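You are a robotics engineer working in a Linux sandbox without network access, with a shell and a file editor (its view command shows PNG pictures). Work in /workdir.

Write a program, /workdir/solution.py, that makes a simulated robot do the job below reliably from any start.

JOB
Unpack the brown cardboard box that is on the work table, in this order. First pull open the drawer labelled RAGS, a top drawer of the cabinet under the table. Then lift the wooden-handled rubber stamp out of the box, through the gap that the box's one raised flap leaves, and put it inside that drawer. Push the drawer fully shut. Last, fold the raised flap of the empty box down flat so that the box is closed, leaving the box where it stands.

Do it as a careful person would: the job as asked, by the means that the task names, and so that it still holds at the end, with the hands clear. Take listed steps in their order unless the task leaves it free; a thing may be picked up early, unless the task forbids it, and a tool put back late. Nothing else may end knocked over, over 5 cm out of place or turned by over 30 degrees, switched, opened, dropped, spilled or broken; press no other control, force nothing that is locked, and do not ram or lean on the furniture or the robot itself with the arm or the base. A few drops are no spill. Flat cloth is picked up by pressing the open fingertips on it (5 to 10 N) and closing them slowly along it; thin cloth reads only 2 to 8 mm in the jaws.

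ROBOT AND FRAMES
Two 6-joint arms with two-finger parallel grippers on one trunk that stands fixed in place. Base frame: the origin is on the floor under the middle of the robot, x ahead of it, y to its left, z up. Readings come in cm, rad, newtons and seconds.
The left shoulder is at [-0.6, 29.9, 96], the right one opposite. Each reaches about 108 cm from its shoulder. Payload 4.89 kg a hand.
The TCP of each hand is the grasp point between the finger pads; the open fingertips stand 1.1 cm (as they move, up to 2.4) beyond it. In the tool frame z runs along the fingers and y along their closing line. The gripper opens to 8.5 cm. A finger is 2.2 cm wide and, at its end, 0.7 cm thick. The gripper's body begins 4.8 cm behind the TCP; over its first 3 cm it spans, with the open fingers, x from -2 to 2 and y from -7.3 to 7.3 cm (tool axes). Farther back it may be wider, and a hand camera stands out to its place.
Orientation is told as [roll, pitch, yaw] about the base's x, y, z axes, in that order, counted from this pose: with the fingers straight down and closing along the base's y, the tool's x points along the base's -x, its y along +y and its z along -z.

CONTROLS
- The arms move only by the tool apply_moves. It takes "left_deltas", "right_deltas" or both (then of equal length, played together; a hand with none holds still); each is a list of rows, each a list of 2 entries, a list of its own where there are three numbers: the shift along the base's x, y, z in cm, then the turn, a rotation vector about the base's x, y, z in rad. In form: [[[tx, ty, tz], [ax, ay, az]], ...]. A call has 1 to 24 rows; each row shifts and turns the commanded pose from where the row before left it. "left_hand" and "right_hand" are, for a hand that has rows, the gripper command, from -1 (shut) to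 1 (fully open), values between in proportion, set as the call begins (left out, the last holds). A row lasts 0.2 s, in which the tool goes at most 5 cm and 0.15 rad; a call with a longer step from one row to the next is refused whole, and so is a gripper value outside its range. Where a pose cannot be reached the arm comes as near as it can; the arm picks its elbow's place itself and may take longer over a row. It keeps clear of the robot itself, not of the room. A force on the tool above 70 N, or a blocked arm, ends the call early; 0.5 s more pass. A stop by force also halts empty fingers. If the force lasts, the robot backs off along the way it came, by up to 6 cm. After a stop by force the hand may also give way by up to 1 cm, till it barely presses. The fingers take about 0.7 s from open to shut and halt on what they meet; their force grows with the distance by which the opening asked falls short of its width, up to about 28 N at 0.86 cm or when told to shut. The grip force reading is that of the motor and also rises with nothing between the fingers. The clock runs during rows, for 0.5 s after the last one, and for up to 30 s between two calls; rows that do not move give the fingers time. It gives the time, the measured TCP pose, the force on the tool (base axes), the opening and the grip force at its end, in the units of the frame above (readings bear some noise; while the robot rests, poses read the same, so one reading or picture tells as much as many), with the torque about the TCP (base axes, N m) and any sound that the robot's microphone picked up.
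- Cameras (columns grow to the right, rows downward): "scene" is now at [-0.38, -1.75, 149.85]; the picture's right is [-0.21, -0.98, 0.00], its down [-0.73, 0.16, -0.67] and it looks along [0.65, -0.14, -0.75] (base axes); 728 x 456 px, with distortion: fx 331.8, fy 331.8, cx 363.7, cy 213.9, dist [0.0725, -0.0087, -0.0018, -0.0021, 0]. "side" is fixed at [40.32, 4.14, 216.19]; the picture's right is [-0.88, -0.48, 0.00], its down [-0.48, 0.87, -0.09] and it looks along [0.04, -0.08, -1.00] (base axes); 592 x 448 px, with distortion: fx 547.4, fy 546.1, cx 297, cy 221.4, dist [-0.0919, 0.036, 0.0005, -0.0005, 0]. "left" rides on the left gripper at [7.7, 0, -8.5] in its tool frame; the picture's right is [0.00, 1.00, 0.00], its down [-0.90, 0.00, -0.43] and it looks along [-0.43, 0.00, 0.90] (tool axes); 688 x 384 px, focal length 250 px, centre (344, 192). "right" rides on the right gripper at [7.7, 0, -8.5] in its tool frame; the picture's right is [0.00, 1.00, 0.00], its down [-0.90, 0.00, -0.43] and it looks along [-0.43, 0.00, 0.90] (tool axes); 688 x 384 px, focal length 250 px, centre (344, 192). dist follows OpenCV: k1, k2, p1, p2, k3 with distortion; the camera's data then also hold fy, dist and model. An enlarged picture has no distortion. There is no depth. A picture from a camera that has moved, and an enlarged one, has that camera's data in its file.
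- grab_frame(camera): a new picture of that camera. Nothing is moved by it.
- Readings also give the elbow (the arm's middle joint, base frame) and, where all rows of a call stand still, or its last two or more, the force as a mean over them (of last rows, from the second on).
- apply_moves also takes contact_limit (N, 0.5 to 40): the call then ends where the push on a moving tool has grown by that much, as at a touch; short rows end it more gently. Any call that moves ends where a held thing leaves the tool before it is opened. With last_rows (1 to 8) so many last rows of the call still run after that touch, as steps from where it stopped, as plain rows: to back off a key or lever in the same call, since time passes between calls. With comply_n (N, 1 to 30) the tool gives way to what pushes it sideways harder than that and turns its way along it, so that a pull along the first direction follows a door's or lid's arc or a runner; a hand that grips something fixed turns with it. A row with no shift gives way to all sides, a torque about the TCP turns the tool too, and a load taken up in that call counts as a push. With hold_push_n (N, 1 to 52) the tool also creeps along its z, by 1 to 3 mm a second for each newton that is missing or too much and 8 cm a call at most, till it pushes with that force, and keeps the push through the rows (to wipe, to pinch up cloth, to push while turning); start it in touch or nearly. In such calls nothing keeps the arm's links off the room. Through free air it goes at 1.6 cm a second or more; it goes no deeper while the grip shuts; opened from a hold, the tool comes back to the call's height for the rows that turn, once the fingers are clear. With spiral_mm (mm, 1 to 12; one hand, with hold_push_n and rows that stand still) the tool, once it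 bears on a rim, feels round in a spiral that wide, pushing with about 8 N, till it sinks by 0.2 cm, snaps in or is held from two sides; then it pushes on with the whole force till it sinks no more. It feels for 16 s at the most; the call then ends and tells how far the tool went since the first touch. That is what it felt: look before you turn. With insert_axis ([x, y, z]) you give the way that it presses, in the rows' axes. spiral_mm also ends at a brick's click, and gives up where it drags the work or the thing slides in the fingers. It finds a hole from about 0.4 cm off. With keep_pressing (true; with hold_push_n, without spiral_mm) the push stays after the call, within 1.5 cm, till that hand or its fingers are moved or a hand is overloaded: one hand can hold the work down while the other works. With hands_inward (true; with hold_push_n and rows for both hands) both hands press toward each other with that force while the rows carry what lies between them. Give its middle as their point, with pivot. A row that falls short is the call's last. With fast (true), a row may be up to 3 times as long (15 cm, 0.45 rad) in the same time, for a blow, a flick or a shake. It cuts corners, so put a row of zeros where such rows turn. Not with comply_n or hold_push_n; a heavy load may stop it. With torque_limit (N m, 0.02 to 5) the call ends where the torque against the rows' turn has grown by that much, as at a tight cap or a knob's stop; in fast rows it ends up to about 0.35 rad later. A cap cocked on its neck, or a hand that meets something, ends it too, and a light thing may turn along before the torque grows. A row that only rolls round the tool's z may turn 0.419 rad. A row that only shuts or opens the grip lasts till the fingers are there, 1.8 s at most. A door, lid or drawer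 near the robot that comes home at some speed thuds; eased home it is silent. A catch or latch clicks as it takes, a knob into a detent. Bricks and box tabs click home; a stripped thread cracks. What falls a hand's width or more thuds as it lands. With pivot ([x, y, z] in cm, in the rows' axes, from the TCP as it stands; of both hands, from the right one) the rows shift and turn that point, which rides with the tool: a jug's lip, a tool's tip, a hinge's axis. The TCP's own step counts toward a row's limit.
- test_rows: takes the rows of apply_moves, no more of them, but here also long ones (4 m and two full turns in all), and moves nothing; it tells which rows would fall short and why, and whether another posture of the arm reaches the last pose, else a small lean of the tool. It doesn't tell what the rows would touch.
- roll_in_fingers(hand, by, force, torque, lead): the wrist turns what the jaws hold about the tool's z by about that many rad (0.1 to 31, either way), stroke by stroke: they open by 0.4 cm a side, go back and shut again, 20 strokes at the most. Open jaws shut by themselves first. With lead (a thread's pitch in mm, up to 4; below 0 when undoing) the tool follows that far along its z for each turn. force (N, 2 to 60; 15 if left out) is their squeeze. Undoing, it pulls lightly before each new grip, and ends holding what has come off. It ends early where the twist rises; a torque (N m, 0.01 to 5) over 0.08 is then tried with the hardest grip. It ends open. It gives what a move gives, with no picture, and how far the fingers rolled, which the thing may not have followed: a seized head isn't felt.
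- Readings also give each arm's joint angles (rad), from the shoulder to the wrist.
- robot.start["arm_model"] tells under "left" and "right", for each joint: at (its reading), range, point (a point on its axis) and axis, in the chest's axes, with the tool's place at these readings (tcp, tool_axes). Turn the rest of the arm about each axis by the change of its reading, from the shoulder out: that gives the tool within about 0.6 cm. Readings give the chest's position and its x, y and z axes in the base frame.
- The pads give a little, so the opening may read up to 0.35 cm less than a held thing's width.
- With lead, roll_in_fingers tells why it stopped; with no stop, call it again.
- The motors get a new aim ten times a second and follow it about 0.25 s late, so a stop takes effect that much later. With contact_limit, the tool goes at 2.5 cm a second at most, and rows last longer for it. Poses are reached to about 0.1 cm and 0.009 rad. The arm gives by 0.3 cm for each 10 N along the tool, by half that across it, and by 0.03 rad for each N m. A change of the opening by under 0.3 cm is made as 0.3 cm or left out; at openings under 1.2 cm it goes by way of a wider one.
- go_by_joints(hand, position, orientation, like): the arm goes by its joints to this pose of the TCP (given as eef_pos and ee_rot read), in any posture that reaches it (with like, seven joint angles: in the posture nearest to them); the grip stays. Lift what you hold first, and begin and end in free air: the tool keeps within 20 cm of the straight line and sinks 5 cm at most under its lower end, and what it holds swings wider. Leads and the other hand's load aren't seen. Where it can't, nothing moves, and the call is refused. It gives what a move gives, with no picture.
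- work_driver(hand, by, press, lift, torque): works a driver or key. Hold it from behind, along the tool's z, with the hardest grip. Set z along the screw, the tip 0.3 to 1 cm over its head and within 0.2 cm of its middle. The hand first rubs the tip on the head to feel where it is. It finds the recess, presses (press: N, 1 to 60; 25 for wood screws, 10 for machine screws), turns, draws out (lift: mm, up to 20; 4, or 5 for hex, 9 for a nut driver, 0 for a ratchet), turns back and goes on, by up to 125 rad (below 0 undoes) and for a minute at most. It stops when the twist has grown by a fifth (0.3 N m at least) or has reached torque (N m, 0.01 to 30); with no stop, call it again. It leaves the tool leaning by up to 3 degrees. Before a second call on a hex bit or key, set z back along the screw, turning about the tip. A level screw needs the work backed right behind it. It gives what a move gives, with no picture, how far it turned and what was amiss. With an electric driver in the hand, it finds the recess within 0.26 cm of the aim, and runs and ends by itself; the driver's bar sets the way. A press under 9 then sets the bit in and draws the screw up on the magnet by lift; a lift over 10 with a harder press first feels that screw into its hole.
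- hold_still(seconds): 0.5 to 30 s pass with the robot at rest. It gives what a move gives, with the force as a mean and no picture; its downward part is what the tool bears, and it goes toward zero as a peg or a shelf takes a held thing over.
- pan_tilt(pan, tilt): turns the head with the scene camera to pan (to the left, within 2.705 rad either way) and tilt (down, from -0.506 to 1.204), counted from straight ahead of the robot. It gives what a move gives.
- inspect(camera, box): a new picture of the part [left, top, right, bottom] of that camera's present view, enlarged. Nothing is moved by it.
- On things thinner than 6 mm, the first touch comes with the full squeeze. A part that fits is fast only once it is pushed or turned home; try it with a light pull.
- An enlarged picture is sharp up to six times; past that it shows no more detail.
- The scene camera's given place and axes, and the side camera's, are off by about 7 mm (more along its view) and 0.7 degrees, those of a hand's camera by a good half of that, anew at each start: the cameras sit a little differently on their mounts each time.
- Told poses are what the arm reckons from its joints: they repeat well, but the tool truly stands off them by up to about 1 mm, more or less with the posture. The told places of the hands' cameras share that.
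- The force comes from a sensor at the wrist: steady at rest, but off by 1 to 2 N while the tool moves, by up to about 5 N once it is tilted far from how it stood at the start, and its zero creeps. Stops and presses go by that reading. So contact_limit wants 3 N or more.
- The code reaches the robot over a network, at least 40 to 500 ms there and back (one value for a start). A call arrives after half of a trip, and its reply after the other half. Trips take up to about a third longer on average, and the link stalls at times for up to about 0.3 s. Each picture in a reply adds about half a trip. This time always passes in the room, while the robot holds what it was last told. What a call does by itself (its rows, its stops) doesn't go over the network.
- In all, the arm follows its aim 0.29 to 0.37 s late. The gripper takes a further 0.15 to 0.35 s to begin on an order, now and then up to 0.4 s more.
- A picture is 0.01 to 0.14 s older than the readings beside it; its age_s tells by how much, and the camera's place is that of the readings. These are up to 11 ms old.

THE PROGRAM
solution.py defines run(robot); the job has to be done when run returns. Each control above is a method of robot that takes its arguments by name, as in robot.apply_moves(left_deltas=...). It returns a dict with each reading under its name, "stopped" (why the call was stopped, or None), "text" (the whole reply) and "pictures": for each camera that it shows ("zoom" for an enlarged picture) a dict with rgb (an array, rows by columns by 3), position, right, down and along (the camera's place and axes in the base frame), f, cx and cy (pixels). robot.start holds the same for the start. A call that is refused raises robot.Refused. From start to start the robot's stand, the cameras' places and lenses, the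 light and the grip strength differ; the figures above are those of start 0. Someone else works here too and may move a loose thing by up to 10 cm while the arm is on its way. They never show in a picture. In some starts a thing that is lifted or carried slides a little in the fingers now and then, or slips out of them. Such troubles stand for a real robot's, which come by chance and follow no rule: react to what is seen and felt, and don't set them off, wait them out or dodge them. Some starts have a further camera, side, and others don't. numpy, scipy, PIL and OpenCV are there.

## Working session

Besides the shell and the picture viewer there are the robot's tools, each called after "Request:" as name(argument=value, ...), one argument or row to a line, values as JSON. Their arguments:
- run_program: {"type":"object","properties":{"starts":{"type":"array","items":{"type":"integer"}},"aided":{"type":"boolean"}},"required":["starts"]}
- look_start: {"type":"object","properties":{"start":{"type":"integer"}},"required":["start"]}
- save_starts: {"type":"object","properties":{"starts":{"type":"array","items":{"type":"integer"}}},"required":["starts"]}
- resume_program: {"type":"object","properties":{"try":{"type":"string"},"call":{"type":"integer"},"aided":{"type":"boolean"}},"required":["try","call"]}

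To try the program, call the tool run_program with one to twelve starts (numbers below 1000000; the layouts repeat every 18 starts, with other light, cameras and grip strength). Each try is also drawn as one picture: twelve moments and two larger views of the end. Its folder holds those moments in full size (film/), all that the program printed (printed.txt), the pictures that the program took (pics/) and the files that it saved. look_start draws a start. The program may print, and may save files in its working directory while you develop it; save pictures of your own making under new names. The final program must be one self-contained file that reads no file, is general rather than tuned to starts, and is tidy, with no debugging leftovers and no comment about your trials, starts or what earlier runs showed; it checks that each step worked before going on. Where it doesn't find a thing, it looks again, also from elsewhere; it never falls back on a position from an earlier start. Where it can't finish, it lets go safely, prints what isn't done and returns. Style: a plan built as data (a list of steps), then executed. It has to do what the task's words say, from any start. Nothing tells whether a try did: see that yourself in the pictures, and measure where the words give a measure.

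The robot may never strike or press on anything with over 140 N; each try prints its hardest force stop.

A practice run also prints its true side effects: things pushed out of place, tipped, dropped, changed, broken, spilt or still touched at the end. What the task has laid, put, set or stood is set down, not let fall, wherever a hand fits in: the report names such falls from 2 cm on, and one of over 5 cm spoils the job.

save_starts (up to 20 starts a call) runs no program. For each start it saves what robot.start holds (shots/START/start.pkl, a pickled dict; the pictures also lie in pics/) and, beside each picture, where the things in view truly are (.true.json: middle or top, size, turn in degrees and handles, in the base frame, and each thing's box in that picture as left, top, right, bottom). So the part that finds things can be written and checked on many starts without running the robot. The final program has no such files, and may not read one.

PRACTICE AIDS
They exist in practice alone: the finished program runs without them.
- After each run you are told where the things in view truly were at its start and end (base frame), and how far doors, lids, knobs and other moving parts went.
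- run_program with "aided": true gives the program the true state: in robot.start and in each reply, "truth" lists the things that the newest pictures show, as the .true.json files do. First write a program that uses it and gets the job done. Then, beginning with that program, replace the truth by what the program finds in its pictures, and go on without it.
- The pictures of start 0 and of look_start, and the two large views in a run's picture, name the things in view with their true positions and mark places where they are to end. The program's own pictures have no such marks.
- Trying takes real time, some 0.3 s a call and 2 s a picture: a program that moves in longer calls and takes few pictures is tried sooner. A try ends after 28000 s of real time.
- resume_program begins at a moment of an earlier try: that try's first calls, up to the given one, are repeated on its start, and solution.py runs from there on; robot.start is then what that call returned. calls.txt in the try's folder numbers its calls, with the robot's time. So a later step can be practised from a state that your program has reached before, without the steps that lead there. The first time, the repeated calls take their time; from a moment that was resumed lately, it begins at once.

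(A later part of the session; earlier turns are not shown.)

```bash
cd /workdir && ls && wc -l src/*.py && cat src/a_head.py
```

```text
base.py
build.sh
collect1.py
collect2.py
data.py
geo.py
mont.py
pics
runs
shots
show.py
sol.py
solution.py
src
start0
summ.py
t.py
t_b.py
t_cal.py
t_h.py
t_rect.py
t_s.py
  222 src/a_head.py
  107 src/b_drawer.py
  124 src/c_box.py
  109 src/d_stamp.py
   41 src/e_grasp.py
   86 src/f_robot.py
  689 total
"""Unpack the box: open the RAGS drawer, move the stamp into it, shut it, fold the flap down.

Lengths are in cm and angles in rad, in the robot's base frame unless a name says otherwise.
"""
from collections import namedtuple
from itertools import product

import cv2
import numpy as np
from scipy.ndimage import map_coordinates
from scipy.optimize import minimize
from scipy.spatial.transform import Rotation

LABEL = "RAGS"
UP = np.array([0.0, 0.0, 1.0])
SIDES = {"left": 1, "right": -1}

# The gripper, in its tool frame.
FULL_OPENING = 8.52
TOOL_DOWN = np.diag([-1.0, 1.0, -1.0])
CAMERA_PLACE = np.array([7.7, 0.0, -8.5])
CAMERA_AXES = np.array([[0.0, 1.0, 0.0], [-0.903, 0.0, -0.43], [-0.43, 0.0, 0.903]])
TIP_NEAR_EDGE = np.array([1.1, 0.0, 0.9])
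TIP_FAR_EDGE = np.array([-0.8, 0.0, 0.9])


class Trouble(Exception):
    """A step did not work."""


# ---------------------------------------------------------------- geometry

def unit(v):
    v = np.asarray(v, float)
    return v / np.linalg.norm(v, axis=-1, keepdims=True)


def turn(axis, angle):
    return Rotation.from_rotvec(np.asarray(axis, float) * angle).as_matrix()


def heading(yaw):
    return np.array([np.cos(yaw), np.sin(yaw), 0.0])


def lean_to(yaw, angle):
    """The direction that is that angle off straight down, towards the heading yaw."""
    return np.sin(angle) * heading(yaw) - np.cos(angle) * UP


def swing(z):
    """The shortest turn from straight down to z."""
    axis = np.cross(-UP, z)
    return turn(axis / (np.linalg.norm(axis) + 1e-12), np.arctan2(np.linalg.norm(axis), -z[2]))


def tool_axes(z, twist):
    """The tool's axes as columns: fingers along z, twisted from having the camera towards the robot."""
    return swing(z) @ turn(UP, twist) @ TOOL_DOWN


def twist_of(axes):
    level = swing(axes[:, 2]).T @ axes @ TOOL_DOWN
    return np.arctan2(level[1, 0], level[0, 0])


def line(a, b, count):
    return np.linspace(np.asarray(a, float), np.asarray(b, float), count)


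def grid(*ranges):
    return np.stack(np.meshgrid(*ranges, indexing="ij"), -1).reshape(-1, len(ranges))


def span(half, step):
    count = int(round(half / step))
    return np.arange(-count, count + 1) * step


def climb(score, start, steps, rounds=2):
    """The parameters near start with the highest score, and that score."""
    best, steps = np.asarray(start, float), np.asarray(steps, float)
    size = len(best)
    for scale in 0.5 ** np.arange(rounds):
        simplex = np.vstack([np.zeros(size), np.eye(size) * scale])
        found = minimize(lambda d: -score(best + d * steps), simplex[0], method="Nelder-Mead",
                         options={"initial_simplex": simplex, "xatol": 0.03, "fatol": np.inf,
                                  "maxfev": 120 * size, "adaptive": True})
        best = best + found.x * steps
    return best, -found.fun


# ---------------------------------------------------------------- pictures

def blur(image, sigma):
    return cv2.GaussianBlur(np.asarray(image, np.float32), (0, 0), sigma)


def disc(size):
    return cv2.getStructuringElement(cv2.MORPH_ELLIPSE, (int(size) | 1, int(size) | 1))


def blobs(mask):
    """The mask's connected parts as arrays of (column, row), the largest first."""
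    count, labels, stats, _ = cv2.connectedComponentsWithStats(mask.astype(np.uint8))
    order = 1 + np.argsort(-stats[1:count, cv2.CC_STAT_AREA])
    return [np.argwhere(labels == k)[:, ::-1] for k in order[:40]]


def white_of(picture):
    """The colour that this camera gives to the room's bright grey surfaces."""
    pixels = picture["rgb"][::3, ::3].reshape(-1, 3).astype(float)
    level = pixels.sum(1)
    return np.median(pixels[level >= np.percentile(level, 65)], axis=0)


def mount_error(pictures):
    """Where a hand's camera sits off its told place (its own axes), from its open fingertips."""
    first = pictures[0]
    red = blur(np.max([p["rgb"][..., 0] for p in pictures], axis=0), 0.8)
    near, far = (CAMERA_AXES @ (edge - CAMERA_PLACE) for edge in (TIP_NEAR_EDGE, TIP_FAR_EDGE))
    top, left = int(first["cy"] + 0.03 * first["f"]), int(first["cx"] - 0.52 * first["f"])
    zone = red[top:int(top + 0.44 * first["f"]), left:int(left + 1.04 * first["f"])]
    dark = zone < np.percentile(zone, [10, 60]).mean()
    tips = blobs(cv2.morphologyEx(dark.astype(np.uint8), cv2.MORPH_OPEN, np.ones((5, 5), np.uint8)))[:2]
    if len(tips) < 2:
        return None
    one, other = sorted(tips, key=lambda tip: tip[:, 0].mean())
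    inner = np.array([one[:, 0].max() + 0.5, other[:, 0].min() - 0.5]) + left
    row = (one[:, 1].min() + other[:, 1].min()) / 2 - 0.5 + top
    depth = first["f"] * FULL_OPENING / max(inner[1] - inner[0], 1.0)
    error = np.array([(first["cx"] - inner.mean()) * depth / first["f"],
                      near[1] - (row - first["cy"]) * (depth + near[2] - far[2]) / first["f"],
                      far[2] - depth])
    return error if np.linalg.norm(error) < 2.2 else None


class View:
    """An undistorted, colour-balanced picture together with its camera."""

    def __init__(self, picture, white, error=None):
        self.axes = np.array([picture["right"], picture["down"], picture["along"]], float)
        self.place = np.asarray(picture["position"], float)
        self.f = float(picture["f"])
        self.centre = np.array([picture["cx"], picture["cy"]], float)
        rgb = np.ascontiguousarray(picture["rgb"])
        if picture.get("dist") is not None:
            told = np.array([[self.f, 0, self.centre[0]], [0, picture.get("fy", self.f), self.centre[1]], [0, 0, 1]])
            ideal = np.array([[self.f, 0, self.centre[0]], [0, self.f, self.centre[1]], [0, 0, 1]])
            rgb = cv2.undistort(rgb, told, np.asarray(picture["dist"], float), None, ideal)
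        self.rgb = (rgb / white).astype(np.float32)
        self.grey = self.rgb.mean(2)
        self.limits = np.array(self.grey.shape[::-1]) - 3.0
        self.edge_maps = {}
        if error is not None:
            self.place = self.place + error @ self.axes
            tip = CAMERA_AXES @ (TIP_NEAR_EDGE + [0, 0, 1.3] - CAMERA_PLACE) - error
            self.limits[1] = min(self.limits[1], self.centre[1] + self.f * tip[1] / tip[2] - 2)

    def project(self, points):
        local = (np.asarray(points) - self.place) @ self.axes.T
        return self.centre + self.f * local[..., :2] / np.maximum(local[..., 2:], 0.5)

    def rays(self, pixels):
        flat = (np.asarray(pixels, float) - self.centre) / self.f
        return unit(np.concatenate([flat, np.ones_like(flat[..., :1])], -1) @ self.axes)

    def at_height(self, pixels, z):
        rays = self.rays(pixels)
        return self.place + rays * (z - self.place[2]) / rays[..., 2:]

    def pixels_per_cm(self, point):
        return self.f / np.linalg.norm(point - self.place)

    def sample(self, image, points):
        pixels = self.project(points)
        return map_coordinates(image, [pixels[..., 1], pixels[..., 0]], order=1)

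    def darkness(self, width):
        """1 on dark things up to width pixels across, else 0."""
        grey = blur(self.grey, width / 12)
        around = cv2.morphologyEx(grey, cv2.MORPH_CLOSE, np.ones((int(width) | 1,) * 2, np.uint8))
        return np.clip((0.76 - grey / np.maximum(around, 0.2)) / 0.15, 0, 1)

    def cardboard(self):
        """1 on brown, -1 on other colours, 0 where it is too dark to tell."""
        red, green, blue = cv2.split(blur(self.rgb, 0.7))
        brown = np.clip(((red - blue) / (red + blue + 0.02) - 0.13) / 0.04, -1, 1)
        brown[green - blue < 0.25 * (red - blue)] = -1
        return brown * np.where(brown > 0, 1, np.clip((self.grey - 0.3) / 0.15, 0, 1))

    def edges(self, sigma):
        """Each pixel's edge as a complex number: strength up to 1, twice the normal's angle."""
        if sigma not in self.edge_maps:
            level = np.log(blur(self.rgb, 0.8) + 0.06)
            slope = cv2.Sobel(level, cv2.CV_32F, 1, 0) / 8 + 1j * cv2.Sobel(level, cv2.CV_32F, 0, 1) / 8
            edge = (slope ** 2).mean(2) / ((np.abs(slope) ** 2).mean(2) + 0.03 ** 2)
            self.edge_maps[sigma] = blur(edge.real, sigma) + 1j * blur(edge.imag, sigma)
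        return self.edge_maps[sigma]

    def edge_match(self, points, tangents, sigma):
        """For each point, how clearly the picture has an edge there that runs along its tangent."""
        step = self.project(points + 0.05 * tangents) - self.project(points)
        normal = step[..., 1] - 1j * step[..., 0]
        normal /= np.abs(normal) + 1e-9
        return (self.sample(self.edges(sigma), points) * np.conj(normal) ** 2).real

    def cover(self, evidence, solids):
        """The sum of evidence (a map at half size) under these convex solids."""
        mask = np.zeros(evidence.shape, np.uint8)
        for corners in solids:
            outline = np.clip((self.project(corners) - 0.5) / 2, -2000, 2000)
            cv2.fillConvexPoly(mask, cv2.convexHull(np.round(outline * 16).astype(np.int32)), 255, cv2.LINE_AA, 4)
        return float(np.vdot(mask.astype(np.float32), evidence)) / 255


def crossing(views, pixels):
    """The point nearest to the rays through one pixel of each view."""
    across = [np.eye(3) - np.outer(ray, ray) for ray in map(View.rays, views, pixels)]
    return np.linalg.solve(sum(across), sum(a @ view.place for a, view in zip(across, views)))
```

```bash
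cd /workdir && cat src/b_drawer.py src/c_box.py
```

```text
# ---------------------------------------------------------------- the drawer

class Handle(namedtuple("Handle", "x y z yaw half")):
    """A level U-shaped handle: the middle of its bar, the way into the cabinet, half its length."""

    @property
    def middle(self):
        return np.array(self[:3])

    @property
    def inward(self):
        return heading(self.yaw)

    @property
    def along(self):
        return heading(self.yaw + np.pi / 2)

    def points(self):
        end = self.along * self.half
        legs = [line(s * end + self.inward, s * end + 3 * self.inward, 6) for s in (-1, 1)]
        return self.middle + np.vstack([line(-0.9 * end, 0.9 * end, 12)] + legs)


def handle_candidates(view):
    """The two ends of the bar of each wide, dark, U-shaped thing in the head's picture."""
    solid = cv2.morphologyEx((view.darkness(15) > 0.5).astype(np.uint8), cv2.MORPH_OPEN, np.ones((3, 3), np.uint8))
    found = []
    for blob in blobs(solid):
        width, height = np.ptp(blob, axis=0) + 1
        if not (35 < width < 170 and 6 < height < 0.5 * width and len(blob) < 0.65 * width * height):
            continue
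        middle = blob[np.abs(blob[:, 0] - blob[:, 0].mean()) < 0.25 * width]
        bar = np.polyfit(middle[:, 0], middle[:, 1], 1)
        if np.std(middle[:, 1] - np.polyval(bar, middle[:, 0])) > 3:
            continue
        columns = blob[np.abs(blob[:, 1] - np.polyval(bar, blob[:, 0])) < 3, 0]
        ends = np.array([columns.min() + 1.5, columns.max() - 1.5])
        found.append(np.column_stack([ends, np.polyval(bar, ends)]))
    return found


def handle_at(view, ends, z):
    left, right = view.at_height(ends, z)
    across = left - right
    return Handle(*(left + right) / 2, np.arctan2(-across[0], across[1]), np.linalg.norm(across) / 2)


def label_window(ends):
    (left, _), (right, _) = ends
    width, row = right - left, ends[:, 1].mean()
    return [int(left - 0.2 * width), int(row - 0.7 * width), int(right + 0.2 * width), int(row + 0.15 * width)]


def word_shape(ink):
    rows, columns = np.nonzero(ink > 0.5)
    word = ink[rows.min():rows.max() + 1, columns.min():columns.max() + 1].astype(np.float32)
    shape = blur(cv2.resize(word, (72, 20), interpolation=cv2.INTER_AREA), 1.3)
    return unit((shape - shape.mean()).ravel() + 1e-9)


def label_match(zoom, handle, word):
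    """How well the writing over the handle matches the word (1 at best)."""
    canvas = np.zeros((90, 70 * len(word)), np.uint8)
    cv2.putText(canvas, word, (10, 70), cv2.FONT_HERSHEY_SIMPLEX, 2.2, 255, 9, cv2.LINE_AA)
    wanted = word_shape(canvas / 255)
    across, up = np.meshgrid(np.linspace(0.85, -0.85, 340), np.linspace(1.0, 0.2, 160))
    front = handle.middle + handle.half * (across[..., None] * handle.along + up[..., None] * UP + 0.4 * handle.inward)
    grey = zoom.sample(zoom.grey, front)
    ink = np.clip((0.85 - grey / max(np.median(grey), 0.05)) / 0.4, 0, 1)
    best = 0.0
    for blob in blobs(cv2.dilate((ink > 0.5).astype(np.uint8), np.ones((1, 15), np.uint8)))[:4]:
        (left, top), (right, bottom) = blob.min(0), blob.max(0)
        if 0.5 * len(word) < (right - left) / (bottom - top + 1) < 1.7 * len(word) and bottom - top > 8:
            best = max(best, float(wanted @ word_shape(ink[top:bottom + 1, left:right + 1])))
    return best


def range_handle(head, ends, views):
    """Slide the handle along the head's line of sight till the other views show it too."""
    ridges = [blur(view.darkness(17), 2.5) for view in views]
    options = [handle_at(head, ends, z) for z in np.arange(head.place[2] - 120, head.place[2] - 30, 0.5)]
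    options = [option for option in options if 4 < option.half < 20]
    points = np.array([option.points() for option in options])
    shifts = grid(span(1.5, 0.75), span(1.5, 0.75), [0.0])
    scores = np.prod([view.sample(ridge, points[:, None] + shifts[:, None]).mean(2)
                      for view, ridge in zip(views, ridges)], axis=0)
    best, shift = np.unravel_index(scores.argmax(), scores.shape)
    return Handle(*(options[best].middle + shifts[shift]), *options[best][3:])


def fit_handle(guess, views, reach=3.5):
    """The handle near the guess that the views agree on, and the share of it that they all show."""
    scales = [view.pixels_per_cm(guess.middle) for view in views]
    masks = [view.darkness(3.2 * scale) for view, scale in zip(views, scales)]
    ridges = [blur(mask, 0.5 * scale) for mask, scale in zip(masks, scales)]

    def score(points):
        return sum(view.sample(ridge, points).mean(-1) for view, ridge in zip(views, ridges))

    shifts = grid(*[span(reach, 0.5)] * 3)
    shift = shifts[score(guess.points() + shifts[:, None]).argmax()]
    best, _ = climb(lambda p: score(Handle(*p).points()), [*(guess.middle + shift), *guess[3:]],
                    [0.3, 0.3, 0.3, 0.03, 0.3])
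    handle = Handle(*best)
    return handle, min(view.sample(mask, handle.points()).mean() for view, mask in zip(views, masks))


# ---------------------------------------------------------------- the box

class Box(namedtuple("Box", "x y z yaw half depth height fold")):
    """A slotted carton, placed by the middle of the near flap's hinge.

    yaw is the way from that hinge to the back, half is half the hinge's length, and fold is
    the flap's angle: 0 when it stands upright, a quarter turn when it lies flat on the box.
    All four flaps are half as long as the box is deep.
    """

    @property
    def hinge(self):
        return np.array(self[:3])

    @property
    def axes(self):
        return turn(UP, self.yaw)

    @property
    def flap(self):
        return self.depth / 2

    @property
    def gap_half(self):
        return self.half - self.flap

    @property
    def gap_middle(self):
        return self.place([self.flap / 2, 0, 0])

    def place(self, local):
        return self.hinge + np.asarray(local, float) @ self.axes.T

    def local(self, points):
        return (points - self.hinge) @ self.axes

    def on_flap(self, radius, fold, off=0.0):
        """In the box's axes: a point that far from the hinge and off the flap's outer face."""
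        return np.array([radius * np.sin(fold) - off * np.cos(fold), 0, radius * np.cos(fold) + off * np.sin(fold)])

    def solids(self):
        side, end = np.array([0, self.half, 0]), self.on_flap(self.flap, self.fold)
        body = grid([0, self.depth], [-self.half, self.half], [-self.height, 0])
        return [self.place(body), self.place([side, -side, end + side, end - side])]

    def top_edges(self):
        """The edges that show from above, as pairs of ends in the box's axes."""
        end = self.on_flap(self.flap, self.fold)
        edges = [([self.flap, -self.half, 0.2], [self.flap, self.half, 0.2]),
                 ([self.flap, -self.gap_half, 0.2], [self.flap, self.gap_half, 0.2]),
                 ([self.depth, -self.half, 0], [self.depth, self.half, 0]),
                 (end - [0, self.half, 0], end + [0, self.half, 0])]
        for s in (-1, 1):
            edges += [([0.5, s * self.gap_half, -0.3], [self.flap, s * self.gap_half, -0.3]),
                      ([0, s * self.half, 0], [self.depth, s * self.half, 0]),
                      ([0, s * self.half, 0], end + [0, s * self.half, 0])]
        return np.array(edges, float)


def box_score(views, weights):
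    maps = [cv2.resize(view.cardboard(), None, fx=0.5, fy=0.5, interpolation=cv2.INTER_AREA) for view in views]

    def score(box):
        solids = box.solids()
        return sum(weight * view.cover(evidence, solids) for view, evidence, weight in zip(views, maps, weights))
    return score


def plausible(box):
    return 7 < box.flap < box.half < 40 and 4 < box.height < 30 and abs(box.yaw) < 0.8 and -1.2 < box.fold < 1.7


def find_box(views, yaw, fold=0.0):
    """The carton whose outline covers the brown in all views, or None."""
    parts = [blobs(cv2.morphologyEx((view.cardboard() > 0).astype(np.uint8), cv2.MORPH_OPEN, disc(7)))[:2]
             for view in views]
    best_miss, middle, size = 8.0, None, None
    for choice in product(*parts):
        if min(map(len, choice)) < 1500:
            continue
        pixels = [part.mean(0) for part in choice]
        point = crossing(views, pixels)
        miss = max(np.linalg.norm(view.project(point) - pixel) / view.pixels_per_cm(point)
                   for view, pixel in zip(views, pixels))
        if miss < best_miss:
            best_miss, middle = miss, point
            size = np.ptp(choice[0][:, 0]) / views[0].pixels_per_cm(point)
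    if middle is None:
        return None
    score = box_score(views, [0.3] + [1.0] * (len(views) - 1))
    fits = [climb(lambda p: score(Box(*p)) if plausible(Box(*p)) else -1e9,
                  [*(middle - 0.15 * size * heading(yaw)), yaw, 0.45 * size, depth * size, 0.3 * size, fold],
                  [2, 2, 2, 0.08, 2, 3, 2, 0.15], rounds=3) for depth in (0.5, 0.7)]
    box = Box(*max(fits, key=lambda fit: fit[1])[0])
    return box if plausible(box) else None


def follow_box(box, views, weights):
    """The same carton where the views now show it, with its flap as it now stands."""
    score = box_score(views, weights)

    def moved(p):
        return box._replace(x=p[0], y=p[1], yaw=p[2], fold=p[3])

    fits = [climb(lambda p: score(moved(p)), [box.x, box.y, box.yaw, box.fold + more], [2, 2, 0.08, 0.15])
            for more in (0.0, -0.35)]
    return moved(max(fits, key=lambda fit: fit[1])[0])


def refine_box(box, views):
    """Lay the carton's upper edges on those in views from above. Also gives how well they lie."""
    def match(p, sigma):
        trial = Box(*p[:6], box.height + p[2] - box.z, p[6])
        ends = trial.place(trial.top_edges())
        points = np.linspace(ends[:, 0], ends[:, 1], 24)[1:-1]
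        tangents = np.broadcast_to(unit(ends[:, 1] - ends[:, 0]), points.shape)
        return np.mean([view.edge_match(points, tangents, sigma).mean() for view in views])

    best = np.array([*box[:6], box.fold])
    for sigma in (8, 4, 1.5):
        best, fit = climb(lambda p: match(p, sigma), best, np.array([1, 1, 1, 0.04, 1, 1.5, 0.08]) * sigma / 10)
    return Box(*best[:6], box.height + best[2] - box.z, best[6]), fit
```

```bash
cd /workdir && cat src/d_stamp.py src/e_grasp.py src/f_robot.py
```

```text
# ---------------------------------------------------------------- the stamp

# An office stamp, in its own axes: from the middle of its rubber face, z along its handle.
BLOCK = np.array([6.1, 3.2, 1.75])
KNOB_HEIGHT, KNOB_RADIUS = 6.15, 1.58
NECK = np.array([[1.9, 0.8], [3.2, 0.72], [5.4, 1.47]])

# The ways it can rest: its turn, and how high its knob then is.
RESTS = {"upright": (np.eye(3), KNOB_HEIGHT),
         "on its side": (turn([1, 0, 0], np.pi / 2), KNOB_RADIUS),
         "on its end": (turn([0, 1, 0], np.radians(107)), KNOB_RADIUS)}


class Stamp(namedtuple("Stamp", "x y z yaw rest")):
    """The stamp, placed by the middle of its knob."""

    @property
    def knob(self):
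        return np.array(self[:3])

    @property
    def axes(self):
        return turn(UP, self.yaw) @ RESTS[self.rest][0]

    @property
    def ground(self):
        return self.z - RESTS[self.rest][1]

    def place(self, local):
        return self.knob + (np.asarray(local, float) - [0, 0, KNOB_HEIGHT]) @ self.axes.T

    def outline(self, eye):
        """The points and tangents of the edges that show from the eye."""
        axis, sight = self.axes[:, 2], unit(self.knob - eye)
        spokes, tangents = (part[0] for part in ring(sight[None], 32))
        free = spokes @ axis > -0.45
        knob = (self.knob + KNOB_RADIUS * spokes[free], tangents[free])

        pairs, across = [], unit(np.cross(axis, sight))
        for s, k in product((-1, 1), range(len(NECK) - 1)):
            pairs.append([self.place([0, 0, z]) + s * r * across for z, r in NECK[k:k + 2]])
        middle = self.place([0, 0, BLOCK[2] / 2])
        local_eye = (eye - middle) @ self.axes
        for k, s, t in product(range(3), (-1, 1), (-1, 1)):
            signs = np.roll([0, s, t], k)
            if (signs * local_eye > BLOCK / 2).any():
                pairs.append([middle + self.axes @ ((signs + e * np.eye(3)[k]) * BLOCK / 2) for e in (-0.9, 0.9)])
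        counts = [int(np.linalg.norm(b - a) / 0.5) + 1 for a, b in pairs]
        points = np.vstack([line(a, b, n) for (a, b), n in zip(pairs, counts)])
        along = np.repeat([unit(b - a) for a, b in pairs], counts, axis=0)
        shown = np.linalg.norm(np.cross(unit(points - eye), self.knob - eye), axis=1) > KNOB_RADIUS + 0.05
        return np.vstack([knob[0], points[shown]]), np.vstack([knob[1], along[shown]])


def ring(sights, count):
    """For each line of sight, the spokes and tangents of a unit circle that faces it."""
    first = unit(np.cross(sights, [0.6, 0.8, 0.001]))[:, None]
    second = np.cross(sights[:, None], first)
    angles = np.linspace(0, 2 * np.pi, count, endpoint=False)[:, None]
    return np.cos(angles) * first + np.sin(angles) * second, np.cos(angles) * second - np.sin(angles) * first


def in_sight(view, points, box):
    """Which points the view shows: within its frame, and through the gap if they are in the box."""
    pixels = view.project(points)
    shown = ((pixels > 2) & (pixels < view.limits)).all(-1)
    if box is not None:
        eye, local = box.local(view.place), box.local(points)
        rim = local + (eye - local) * (local[..., 2:] / (local[..., 2:] - eye[2]))
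        inside = (local[..., 2] < 0) & (np.abs(local[..., :2] - [box.flap, 0]) < [box.flap, box.half]).all(-1)
        through = (np.abs(rim[..., :2] - [box.flap / 2, 0]) < [box.flap / 2 - 0.3, box.gap_half - 0.3]).all(-1)
        shown &= through | ~inside
    return shown


def edge_score(views, outlines, box, sigma):
    """The mean match of the points that show, marked down where few of them do."""
    total = count = 0.0
    for view, (points, tangents) in zip(views, outlines):
        shown = in_sight(view, points, box)
        total = total + (view.edge_match(points, tangents, sigma) * shown).sum(-1)
        count = count + shown.sum(-1)
    return total / (count + 0.4 * outlines[0][0].shape[-2])


def find_stamp(views, spots, box, slack=0.4, rests=tuple(RESTS)):
    """The likeliest stamp on the ground at these spots (known within slack), and its score."""
    def score(stamp, sigma):
        return edge_score(views, [stamp.outline(view.place) for view in views], box, sigma)

    guesses = []
    for height in {RESTS[rest][1] for rest in rests}:
        knobs = (spots[:, None] + np.outer(height + span(slack, 0.4), UP)).reshape(-1, 3)
        rings = [ring(unit(knobs - view.place), 20) for view in views]
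        roundness = edge_score(views, [(knobs[:, None] + KNOB_RADIUS * r, t) for r, t in rings], box, 2)
        for _ in range(5):
            knob = knobs[roundness.argmax()]
            roundness[np.linalg.norm((knobs - knob)[:, :2], axis=1) < 1.0] = -1
            guesses += [max((Stamp(*knob, yaw, rest) for yaw in np.arange(0, 2 * np.pi, np.pi / 18)),
                            key=lambda stamp: score(stamp, 2))
                        for rest in rests if RESTS[rest][1] == height]
    fits = []
    for guess in sorted(guesses, key=lambda stamp: -score(stamp, 2))[:3]:
        best, fit = climb(lambda p: score(Stamp(*p, guess.rest), 1) - max(abs(p[2] - guess.z) - 0.5, 0),
                          guess[:4], [0.2, 0.2, 0.3, 0.06])
        fits.append((Stamp(*best, guess.rest), fit))
    return max(fits, key=lambda fit: fit[1])


# ---------------------------------------------------------------- where the hand fits

# Half the hand's width along its closing line: a row for each opening, a column for each
# distance behind the grasp point. Farther back stand its body and its camera.
OPENINGS = [0.0, 3.2, 4.7, FULL_OPENING]
DEPTHS = [1.0, 3.0, 4.0, 5.0, 6.0, 7.0, 8.5]
HALF_WIDTHS = np.array([[1.6, 3.8, 4.6, 5.4, 6.2, 6.3, 6.3],
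                        [3.2, 5.2, 5.6, 5.9, 6.4, 6.8, 6.8],
                        [3.9, 5.8, 6.0, 6.3, 6.5, 6.8, 6.9],
                        [5.8, 7.0, 7.3, 7.3, 7.3, 7.3, 7.3]])
BODY_CORNERS = [(9.3, 1.4), (3.0, 3.0), (-3.0, 3.0), (-5.5, 1.8)]


def tip_reach(opening):
    """How far the fingertips stand beyond the grasp point."""
    return np.interp(opening, OPENINGS, [2.4, 2.35, 2.15, 1.1])


def hand_points(opening):
    """Points along the hand's outer edges, in the tool frame."""
    widths = [np.interp(opening, OPENINGS, column) for column in HALF_WIDTHS.T]
    depths = np.arange(-tip_reach(opening), DEPTHS[-1], 0.45)
    outer = np.interp(depths, [depths[0], *DEPTHS], [opening / 2 + 0.7, *widths])
    parts = [np.column_stack([np.full_like(depths, x), outer, -depths]) for x in (-1.2, 1.2)]
    parts += [line([x, 1.5 + opening / 4, -4], [x, 2.5, -8.3], 10) for x in (-2.05, 2.05)]
    parts += [line([x, y, -8.3], [x, y, -19], 16) for x, y in BODY_CORNERS]
    half = np.vstack(parts)
    return np.vstack([half, half * [1, -1, 1]])


def clearance(box, places, axes, opening):
    """For each pose of the tool over or in the box, the least room between the hand and the box."""
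    x, y, z = np.moveaxis(box.local(places[:, None] + hand_points(opening) @ np.swapaxes(axes, 1, 2)), -1, 0)
    in_gap = np.minimum(box.flap - x, box.gap_half - np.abs(y))
    off_lid = np.maximum(z - np.where(x > box.flap - 0.3, 0.25, -0.25), -1.2 - z)
    lid = np.where(off_lid > 0, np.maximum(off_lid, in_gap), in_gap)
    front = np.where(z < 0, x, x * np.cos(box.fold) - z * np.sin(box.fold)) - 0.25
    front = np.maximum(front, z - box.flap * np.cos(box.fold) - 0.25)
    return np.minimum(np.minimum(lid, front), z + box.height - 0.5).min(1)


# ---------------------------------------------------------------- the robot

class Body:
    """The robot, its newest readings and what is known of its cameras."""

    def __init__(self, robot):
        self.robot = robot
        self.readings = robot.start
        self.whites = {}
        self.errors = {}

    def call(self, control, **arguments):
        self.readings = getattr(self.robot, control)(**arguments)
        return self.readings["stopped"]

    def picture(self, camera):
        return self.robot.grab_frame(camera=camera)["pictures"][camera]

    def view(self, camera):
        return View(self.picture(camera), self.whites[camera], self.errors.get(camera))

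    def zoom(self, window):
        return View(self.robot.inspect(camera="scene", box=window)["pictures"]["zoom"], self.whites["scene"])


class Arm:
    def __init__(self, body, hand):
        self.body, self.hand, self.side = body, hand, SIDES[hand]

    @property
    def place(self):
        return np.array(self.body.readings[self.hand + "_eef_pos"], float)

    @property
    def axes(self):
        return Rotation.from_euler("xyz", self.body.readings[self.hand + "_ee_rot"]).as_matrix() @ TOOL_DOWN

    @property
    def opening(self):
        return self.body.readings[self.hand + "_opening"]

    def view(self):
        return self.body.view(self.hand)

    def rows(self, places, axes, step):
        """Rows through these places that turn the tool evenly to axes, never by way of a half twist."""
        corners = np.vstack([self.place, places])
        along = np.concatenate([[0], np.cumsum(np.linalg.norm(np.diff(corners, axis=0), axis=1) + 1e-6)])
        first, last = self.axes, self.axes if axes is None else axes
        twists = twist_of(first), twist_of(last)
        angle = abs(twists[1] - twists[0]) + np.arccos(np.clip(first[:, 2] @ last[:, 2], -1, 1))
        shares = np.linspace(0, 1, int(max(along[-1] / step, angle / 0.12)) + 2)
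        path = np.column_stack([np.interp(shares * along[-1], along, c) for c in corners.T])
        turns = [tool_axes(unit((1 - s) * first[:, 2] + s * last[:, 2]), np.interp(s, [0, 1], twists)) for s in shares]
        return [[shift.tolist(), Rotation.from_matrix(b @ a.T).as_rotvec().tolist()]
                for shift, a, b in zip(np.diff(path, axis=0), turns, turns[1:])]

    def play(self, rows, opening=None, **options):
        """Run the rows; gives the reason if they were stopped."""
        if opening is not None:
            options[self.hand + "_hand"] = float(np.clip(2 * opening / FULL_OPENING - 1, -1, 1))
        for first in range(0, len(rows), 24):
            stopped = self.body.call("apply_moves", **{self.hand + "_deltas": rows[first:first + 24]}, **options)
            if stopped:
                return stopped
        return None

    def move(self, places, axes=None, step=2.5, **options):
        """Go through free air; a stop on the way, or falling short, is trouble."""
        stopped = self.play(self.rows(places, axes, step), **options)
        if stopped:
            raise Trouble(stopped)
        if np.linalg.norm(self.place - np.atleast_2d(places)[-1]) > 1.5:
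            raise Trouble(f"the {self.hand} arm fell short of its aim")

    def feel(self, places, limit, step=0.25):
        """Creep on till something is touched; tells whether it was."""
        stopped = self.play(self.rows(places, None, step), contact_limit=limit)
        if stopped and "left the tool" in stopped:
            raise Trouble(stopped)
        return bool(stopped)

    def grip(self, opening, **options):
        self.play([[[0.0] * 3, [0.0] * 3]] * 7, opening, **options)
```

```bash
cd /workdir && cat collect2.py; cat base.py; cat data.py; cat show.py
```

```text
import numpy as np, cv2, pickle
from scipy.spatial.transform import Rotation as Rot
R0=np.diag([-1.,1,-1])
def rpy(r,p,y): return Rot.from_euler('xyz',[r,p,y]).as_matrix()@R0
def frame(z,x):
    z=np.array(z,float);z/=np.linalg.norm(z);x=np.array(x,float);x-=z*(x@z);x/=np.linalg.norm(x)
    return np.c_[x,np.cross(z,x),z]
class Bot:
    def __init__(s,robot):
        s.r=robot;s.last=robot.start;s.n=0
    def pose(s,h): return np.array(s.last[h+'_eef_pos']),rpy(*s.last[h+'_ee_rot'])
    def rows(s,h,p=None,R=None,step=3.,turn=.13,n=None):
        p0,Ra=s.pose(h)
        d=np.zeros(3) if p is None else np.array(p,float)-p0
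        w=np.zeros(3) if R is None else Rot.from_matrix(R@Ra.T).as_rotvec()
        n=n or max(1,int(np.ceil(np.linalg.norm(d)/step)),int(np.ceil(np.linalg.norm(w)/turn)))
        return [[(d/n).tolist(),(w/n).tolist()]]*n
    def go(s,h,p=None,R=None,step=3.,turn=.13,grip=None,n=None,**kw):
        rows=s.rows(h,p,R,step,turn,n)
        if grip is not None: kw[h+'_hand']=grip
        for i in range(0,len(rows),24):
            s.last=s.r.apply_moves(**{h+'_deltas':rows[i:i+24]},**kw)
            if s.last['stopped']: break
        s.say(h,p)
        return s.last
    def say(s,h,p=None):
        l=s.last
        print(f"t={l['clock']} {h} want {None if p is None else np.round(p,2)} at",l[h+'_eef_pos'],l[h+'_ee_rot'],'F',l[h+'_wrist_force'],'M',l[h+'_moment'],'open',l[h+'_opening'],l[h+'_gripper_force'],'q',l[h+'_joint angles'],'STOP',l['stopped'],list(l.get('pictures',{})))
    def test(s,h,p,R):
        t=s.r.test_rows(**{h+'_deltas':s.rows(h,p,R,n=8)});print('test',h,p,t['text'])
    def pic(s,c): return s.r.grab_frame(camera=c)['pictures'][c]
def run(robot):
    import sys; sys.stdout=open('log.txt','w',buffering=1)
    b=Bot(robot);T={};log=[]
    def pic(c,tag,box=None):
        r=robot.inspect(camera=c,box=box) if box else robot.grab_frame(camera=c)
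        for t in r['truth']:
            if ('stamp' in t['name'] or 'cardboard' in t['name']) and t['name'] in T and 'centre' in t and 'centre' in T[t['name']] and np.abs(np.array(t['centre'])-T[t['name']]['centre']).max()>.25 and t['name'] not in ('rag drawer',): print('   CHANGED',tag,t['name'],T[t['name']]['centre'],t['centre'],t.get('yaw'),t.get('tilt'))
            T[t['name']]=t
        log.append((tag,c,list(r['pictures'].values())[0],r['truth'],{k:v for k,v in b.last.items() if k not in('pictures','truth')}))
        pickle.dump(log,open('log.pkl','wb'))
    for t in robot.start['truth']: T[t['name']]=t
    rl=b.rows('left',[30,29,130],rpy(0,-.55,-.5),n=8);rr=b.rows('right',[30,-29,130],rpy(0,-.55,.5),n=8)
    b.last=robot.apply_moves(left_deltas=rl,right_deltas=rr);b.say('left');b.say('right')
    robot.pan_tilt(pan=0,tilt=.8)
    for c in('scene','left','right'):pic(c,'survey')
    H=np.array(T['rag drawer']['handles'][0]);S=np.array(T['rubber stamp']['handles'][0])
    h='left' if S[1]>0 else 'right';s=1 if h=='left' else -1;o='right' if h=='left' else 'left'
    p=log[0][2]
    for q in (H,):
        d=q-p['position'];u=p['cx']+p['f']*(d@p['right'])/(d@p['along']);v=p['cy']+p['f']*(d@p['down'])/(d@p['along'])
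        pic('scene','label',[int(u-70),int(v-55),int(u+70),int(v+30)])
    a=np.radians(42);z=np.array([np.sin(a),0,-np.cos(a)])
    R=frame(z,[0,s,0])
    b.go(h,H-z*26,R,grip=0.0); pic(h,'h26')
    b.go(h,H-z*13+[-8,0,-2],R); pic(h,'h13')
    b.go(h,H-z*6,R)
    b.go(h,H-z*.5+[.25,0,.25],R,step=1,contact_limit=8)
    b.go(h,grip=-1,n=7,comply_n=3)
    p0=b.pose(h)[0]
    b.go(h,p0-[22,-1,0],step=1.5,comply_n=6)
    p=b.pose(h)[0]
    b.go(h,grip=0,n=4)
    b.go(h,p-z*4)
    Rv=frame([0,0,-1],[0,s,0])
    b.go(h,p+[-1,0,25],Rv,grip=1)
    b.go(h,[H[0]-8,H[1],112],Rv); pic(h,'drawer')
    a=np.radians(20)
    Rl=frame([np.sin(a),0,-np.cos(a)],[0,s,0])
    b.go(h,[H[0]-6,H[1],127],Rl);pic('scene','box2');pic(o,'box2')
    b.go(h,[S[0],S[1]-s*4,127],Rl); pic(h,'top')
    S=np.array(T['rubber stamp']['handles'][0])
    g=np.radians(37);Rg=frame([0,0,-1],[np.sin(g),s*np.cos(g),0])
    b.go(h,[S[0],S[1],116],Rg,grip=0.1); pic(h,'s116')
    S=np.array(T['rubber stamp']['handles'][0])
    b.go(h,[S[0],S[1],109],Rg); pic(h,'s109')
    S=np.array(T['rubber stamp']['handles'][0])
    b.go(h,S+[0,0,.2],Rg,step=.5,contact_limit=3.5)
    b.go(h,grip=-1,n=5); pic(h,'grip')
    Rgl=Rot.from_rotvec([0,-a,0]).as_matrix()@Rg
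    Q=np.array([H[0]-8,H[1]-4.5,0])
    for q,r in (([S[0],S[1],114],Rg),([S[0]-1,S[1],128.5],Rgl),([H[0]-4,H[1],128.5],Rgl),(Q+[0,0,102],Rg),(Q+[0,0,85],Rg)):
        b.go(h,q,r,step=.5,contact_limit=8) if q[2]==114 else b.go(h,q,r,step=2.5)
        if b.last['stopped'] or b.last[h+'_opening']<2:
            print('LOST',b.last['text']);robot.hold_still(seconds=1)
            for c in('scene','left','right'):pic(c,'lost')
            sys.stdout=sys.__stdout__;print('LOST on way to',q,b.last[h+'_eef_pos'],T['rubber stamp'])
            return
        if q[2] in(102,):pic(h,'carry')
    b.go(h,Q+[0,0,79],Rg,step=.25,contact_limit=3.5)
    b.go(h,grip=.2,n=5)
    b.go(h,Q+[0,0,100],Rg); pic(h,'placed')
    b.go(h,p-z*5+[0,0,20],R,grip=0)
    b.go(h,p-z*5,R)
    b.go(h,p,R,step=1,contact_limit=8)
    b.go(h,grip=-1,n=7,comply_n=3)
    b.go(h,p0-[1.5,0,0],R,step=1.5,comply_n=6)
    b.go(h,p0+[1,0,0],R,step=.25,contact_limit=10)
    b.go(h,grip=0,n=4)
    b.go(h,H-z*12,R);pic(h,'shut')
    def tool(deg): return rpy(0,-np.radians(deg),0)
    b.go(h,[H[0]-6,H[1],117],tool(50),grip=-1);pic(h,'flap');pic('scene','flap');pic(o,'flap')
    P=np.array(T['cardboard box front flap']['pivot'])
    def tip(ang,r,off,deg):
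        a=np.radians(ang)
        return P+r*np.array([np.sin(a),0,np.cos(a)])+off*np.array([-np.cos(a),0,np.sin(a)])-2.4*tool(deg)[:,2]
    for ang,deg in((-6,50),(10,50),(30,45),(50,35),(70,20),(85,10)):
        b.go(h,tip(ang,10,1,deg),tool(deg),step=1)
    b.go(h,tip(90,10,-1,10),step=.2,contact_limit=4)
    b.go(h,tip(90,10,12,10))
    b.go(h,[30,s*29,130],rpy(0,-.55,-s*.5),grip=1)
    for c in('scene','left','right'):pic(c,'end')
import numpy as np, cv2, pickle
from scipy.spatial.transform import Rotation as Rot
R0=np.diag([-1.,1,-1])
def rpy(r,p,y): return Rot.from_euler('xyz',[r,p,y]).as_matrix()@R0
def frame(z,x):
    z=np.array(z,float);z/=np.linalg.norm(z);x=np.array(x,float);x-=z*(x@z);x/=np.linalg.norm(x)
    return np.c_[x,np.cross(z,x),z]
class Bot:
    def __init__(s,robot):
        s.r=robot;s.last=robot.start;s.n=0
    def pose(s,h): return np.array(s.last[h+'_eef_pos']),rpy(*s.last[h+'_ee_rot'])
    def rows(s,h,p=None,R=None,step=3.,turn=.13,n=None):
        p0,Ra=s.pose(h)
        d=np.zeros(3) if p is None else np.array(p,float)-p0
        w=np.zeros(3) if R is None else Rot.from_matrix(R@Ra.T).as_rotvec()
        n=n or max(1,int(np.ceil(np.linalg.norm(d)/step)),int(np.ceil(np.linalg.norm(w)/turn)))
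        return [[(d/n).tolist(),(w/n).tolist()]]*n
    def go(s,h,p=None,R=None,step=3.,turn=.13,grip=None,n=None,**kw):
        rows=s.rows(h,p,R,step,turn,n)
        if grip is not None: kw[h+'_hand']=grip
        for i in range(0,len(rows),24):
            s.last=s.r.apply_moves(**{h+'_deltas':rows[i:i+24]},**kw)
            if s.last['stopped']: break
        s.say(h,p)
        return s.last
    def say(s,h,p=None):
        l=s.last
        print(f"t={l['clock']} {h} want {None if p is None else np.round(p,2)} at",l[h+'_eef_pos'],l[h+'_ee_rot'],'F',l[h+'_wrist_force'],'M',l[h+'_moment'],'open',l[h+'_opening'],l[h+'_gripper_force'],'q',l[h+'_joint angles'],'STOP',l['stopped'],list(l.get('pictures',{})))
    def test(s,h,p,R):
        t=s.r.test_rows(**{h+'_deltas':s.rows(h,p,R,n=8)});print('test',h,p,t['text'])
    def pic(s,c): return s.r.grab_frame(camera=c)['pictures'][c]
import pickle,glob,numpy as np,geo
RUNS=sorted(glob.glob('runs/007_*')+glob.glob('runs/008_*')+glob.glob('runs/011_*'))
def run(d):
    L=pickle.load(open(d+'/log.pkl','rb'));P={};T={}
    for tag,c,p,t,last in L:
        p=dict(p);p['last']=last;p['camera']=c;p['truth']={x['name']:x for x in t if not(x['name']=='rag drawer' and 'top' in x)}
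        P.setdefault((tag,c),p)
        for k,v in p['truth'].items(): T.setdefault(k,v)
    for c in('scene','left','right'): P['start',c]=geo.load(d+f'/pics/000_{c}.png')
    h='left' if ('top','left') in P else 'right'
    return P,T,h
import sys,pickle,numpy as np,cv2
def sheet(ims,out='/tmp/a.png',cols=3,w=None):
    if w: ims=[cv2.resize(i,(w,int(i.shape[0]*w/i.shape[1])),interpolation=cv2.INTER_AREA) for i in ims]
    ims=[i if i.ndim==3 else np.dstack([i]*3) for i in ims]
    H=max(i.shape[0] for i in ims);W=max(i.shape[1] for i in ims)
    M=np.zeros(((len(ims)+cols-1)//cols*H,cols*W,3),np.uint8)
    for k,i in enumerate(ims): M[k//cols*H:k//cols*H+i.shape[0],k%cols*W:k%cols*W+i.shape[1]]=i
    cv2.imwrite(out,M[:,:,::-1])
def gam(i,g=.5): return (255*(i/255.)**g).astype(np.uint8)
```

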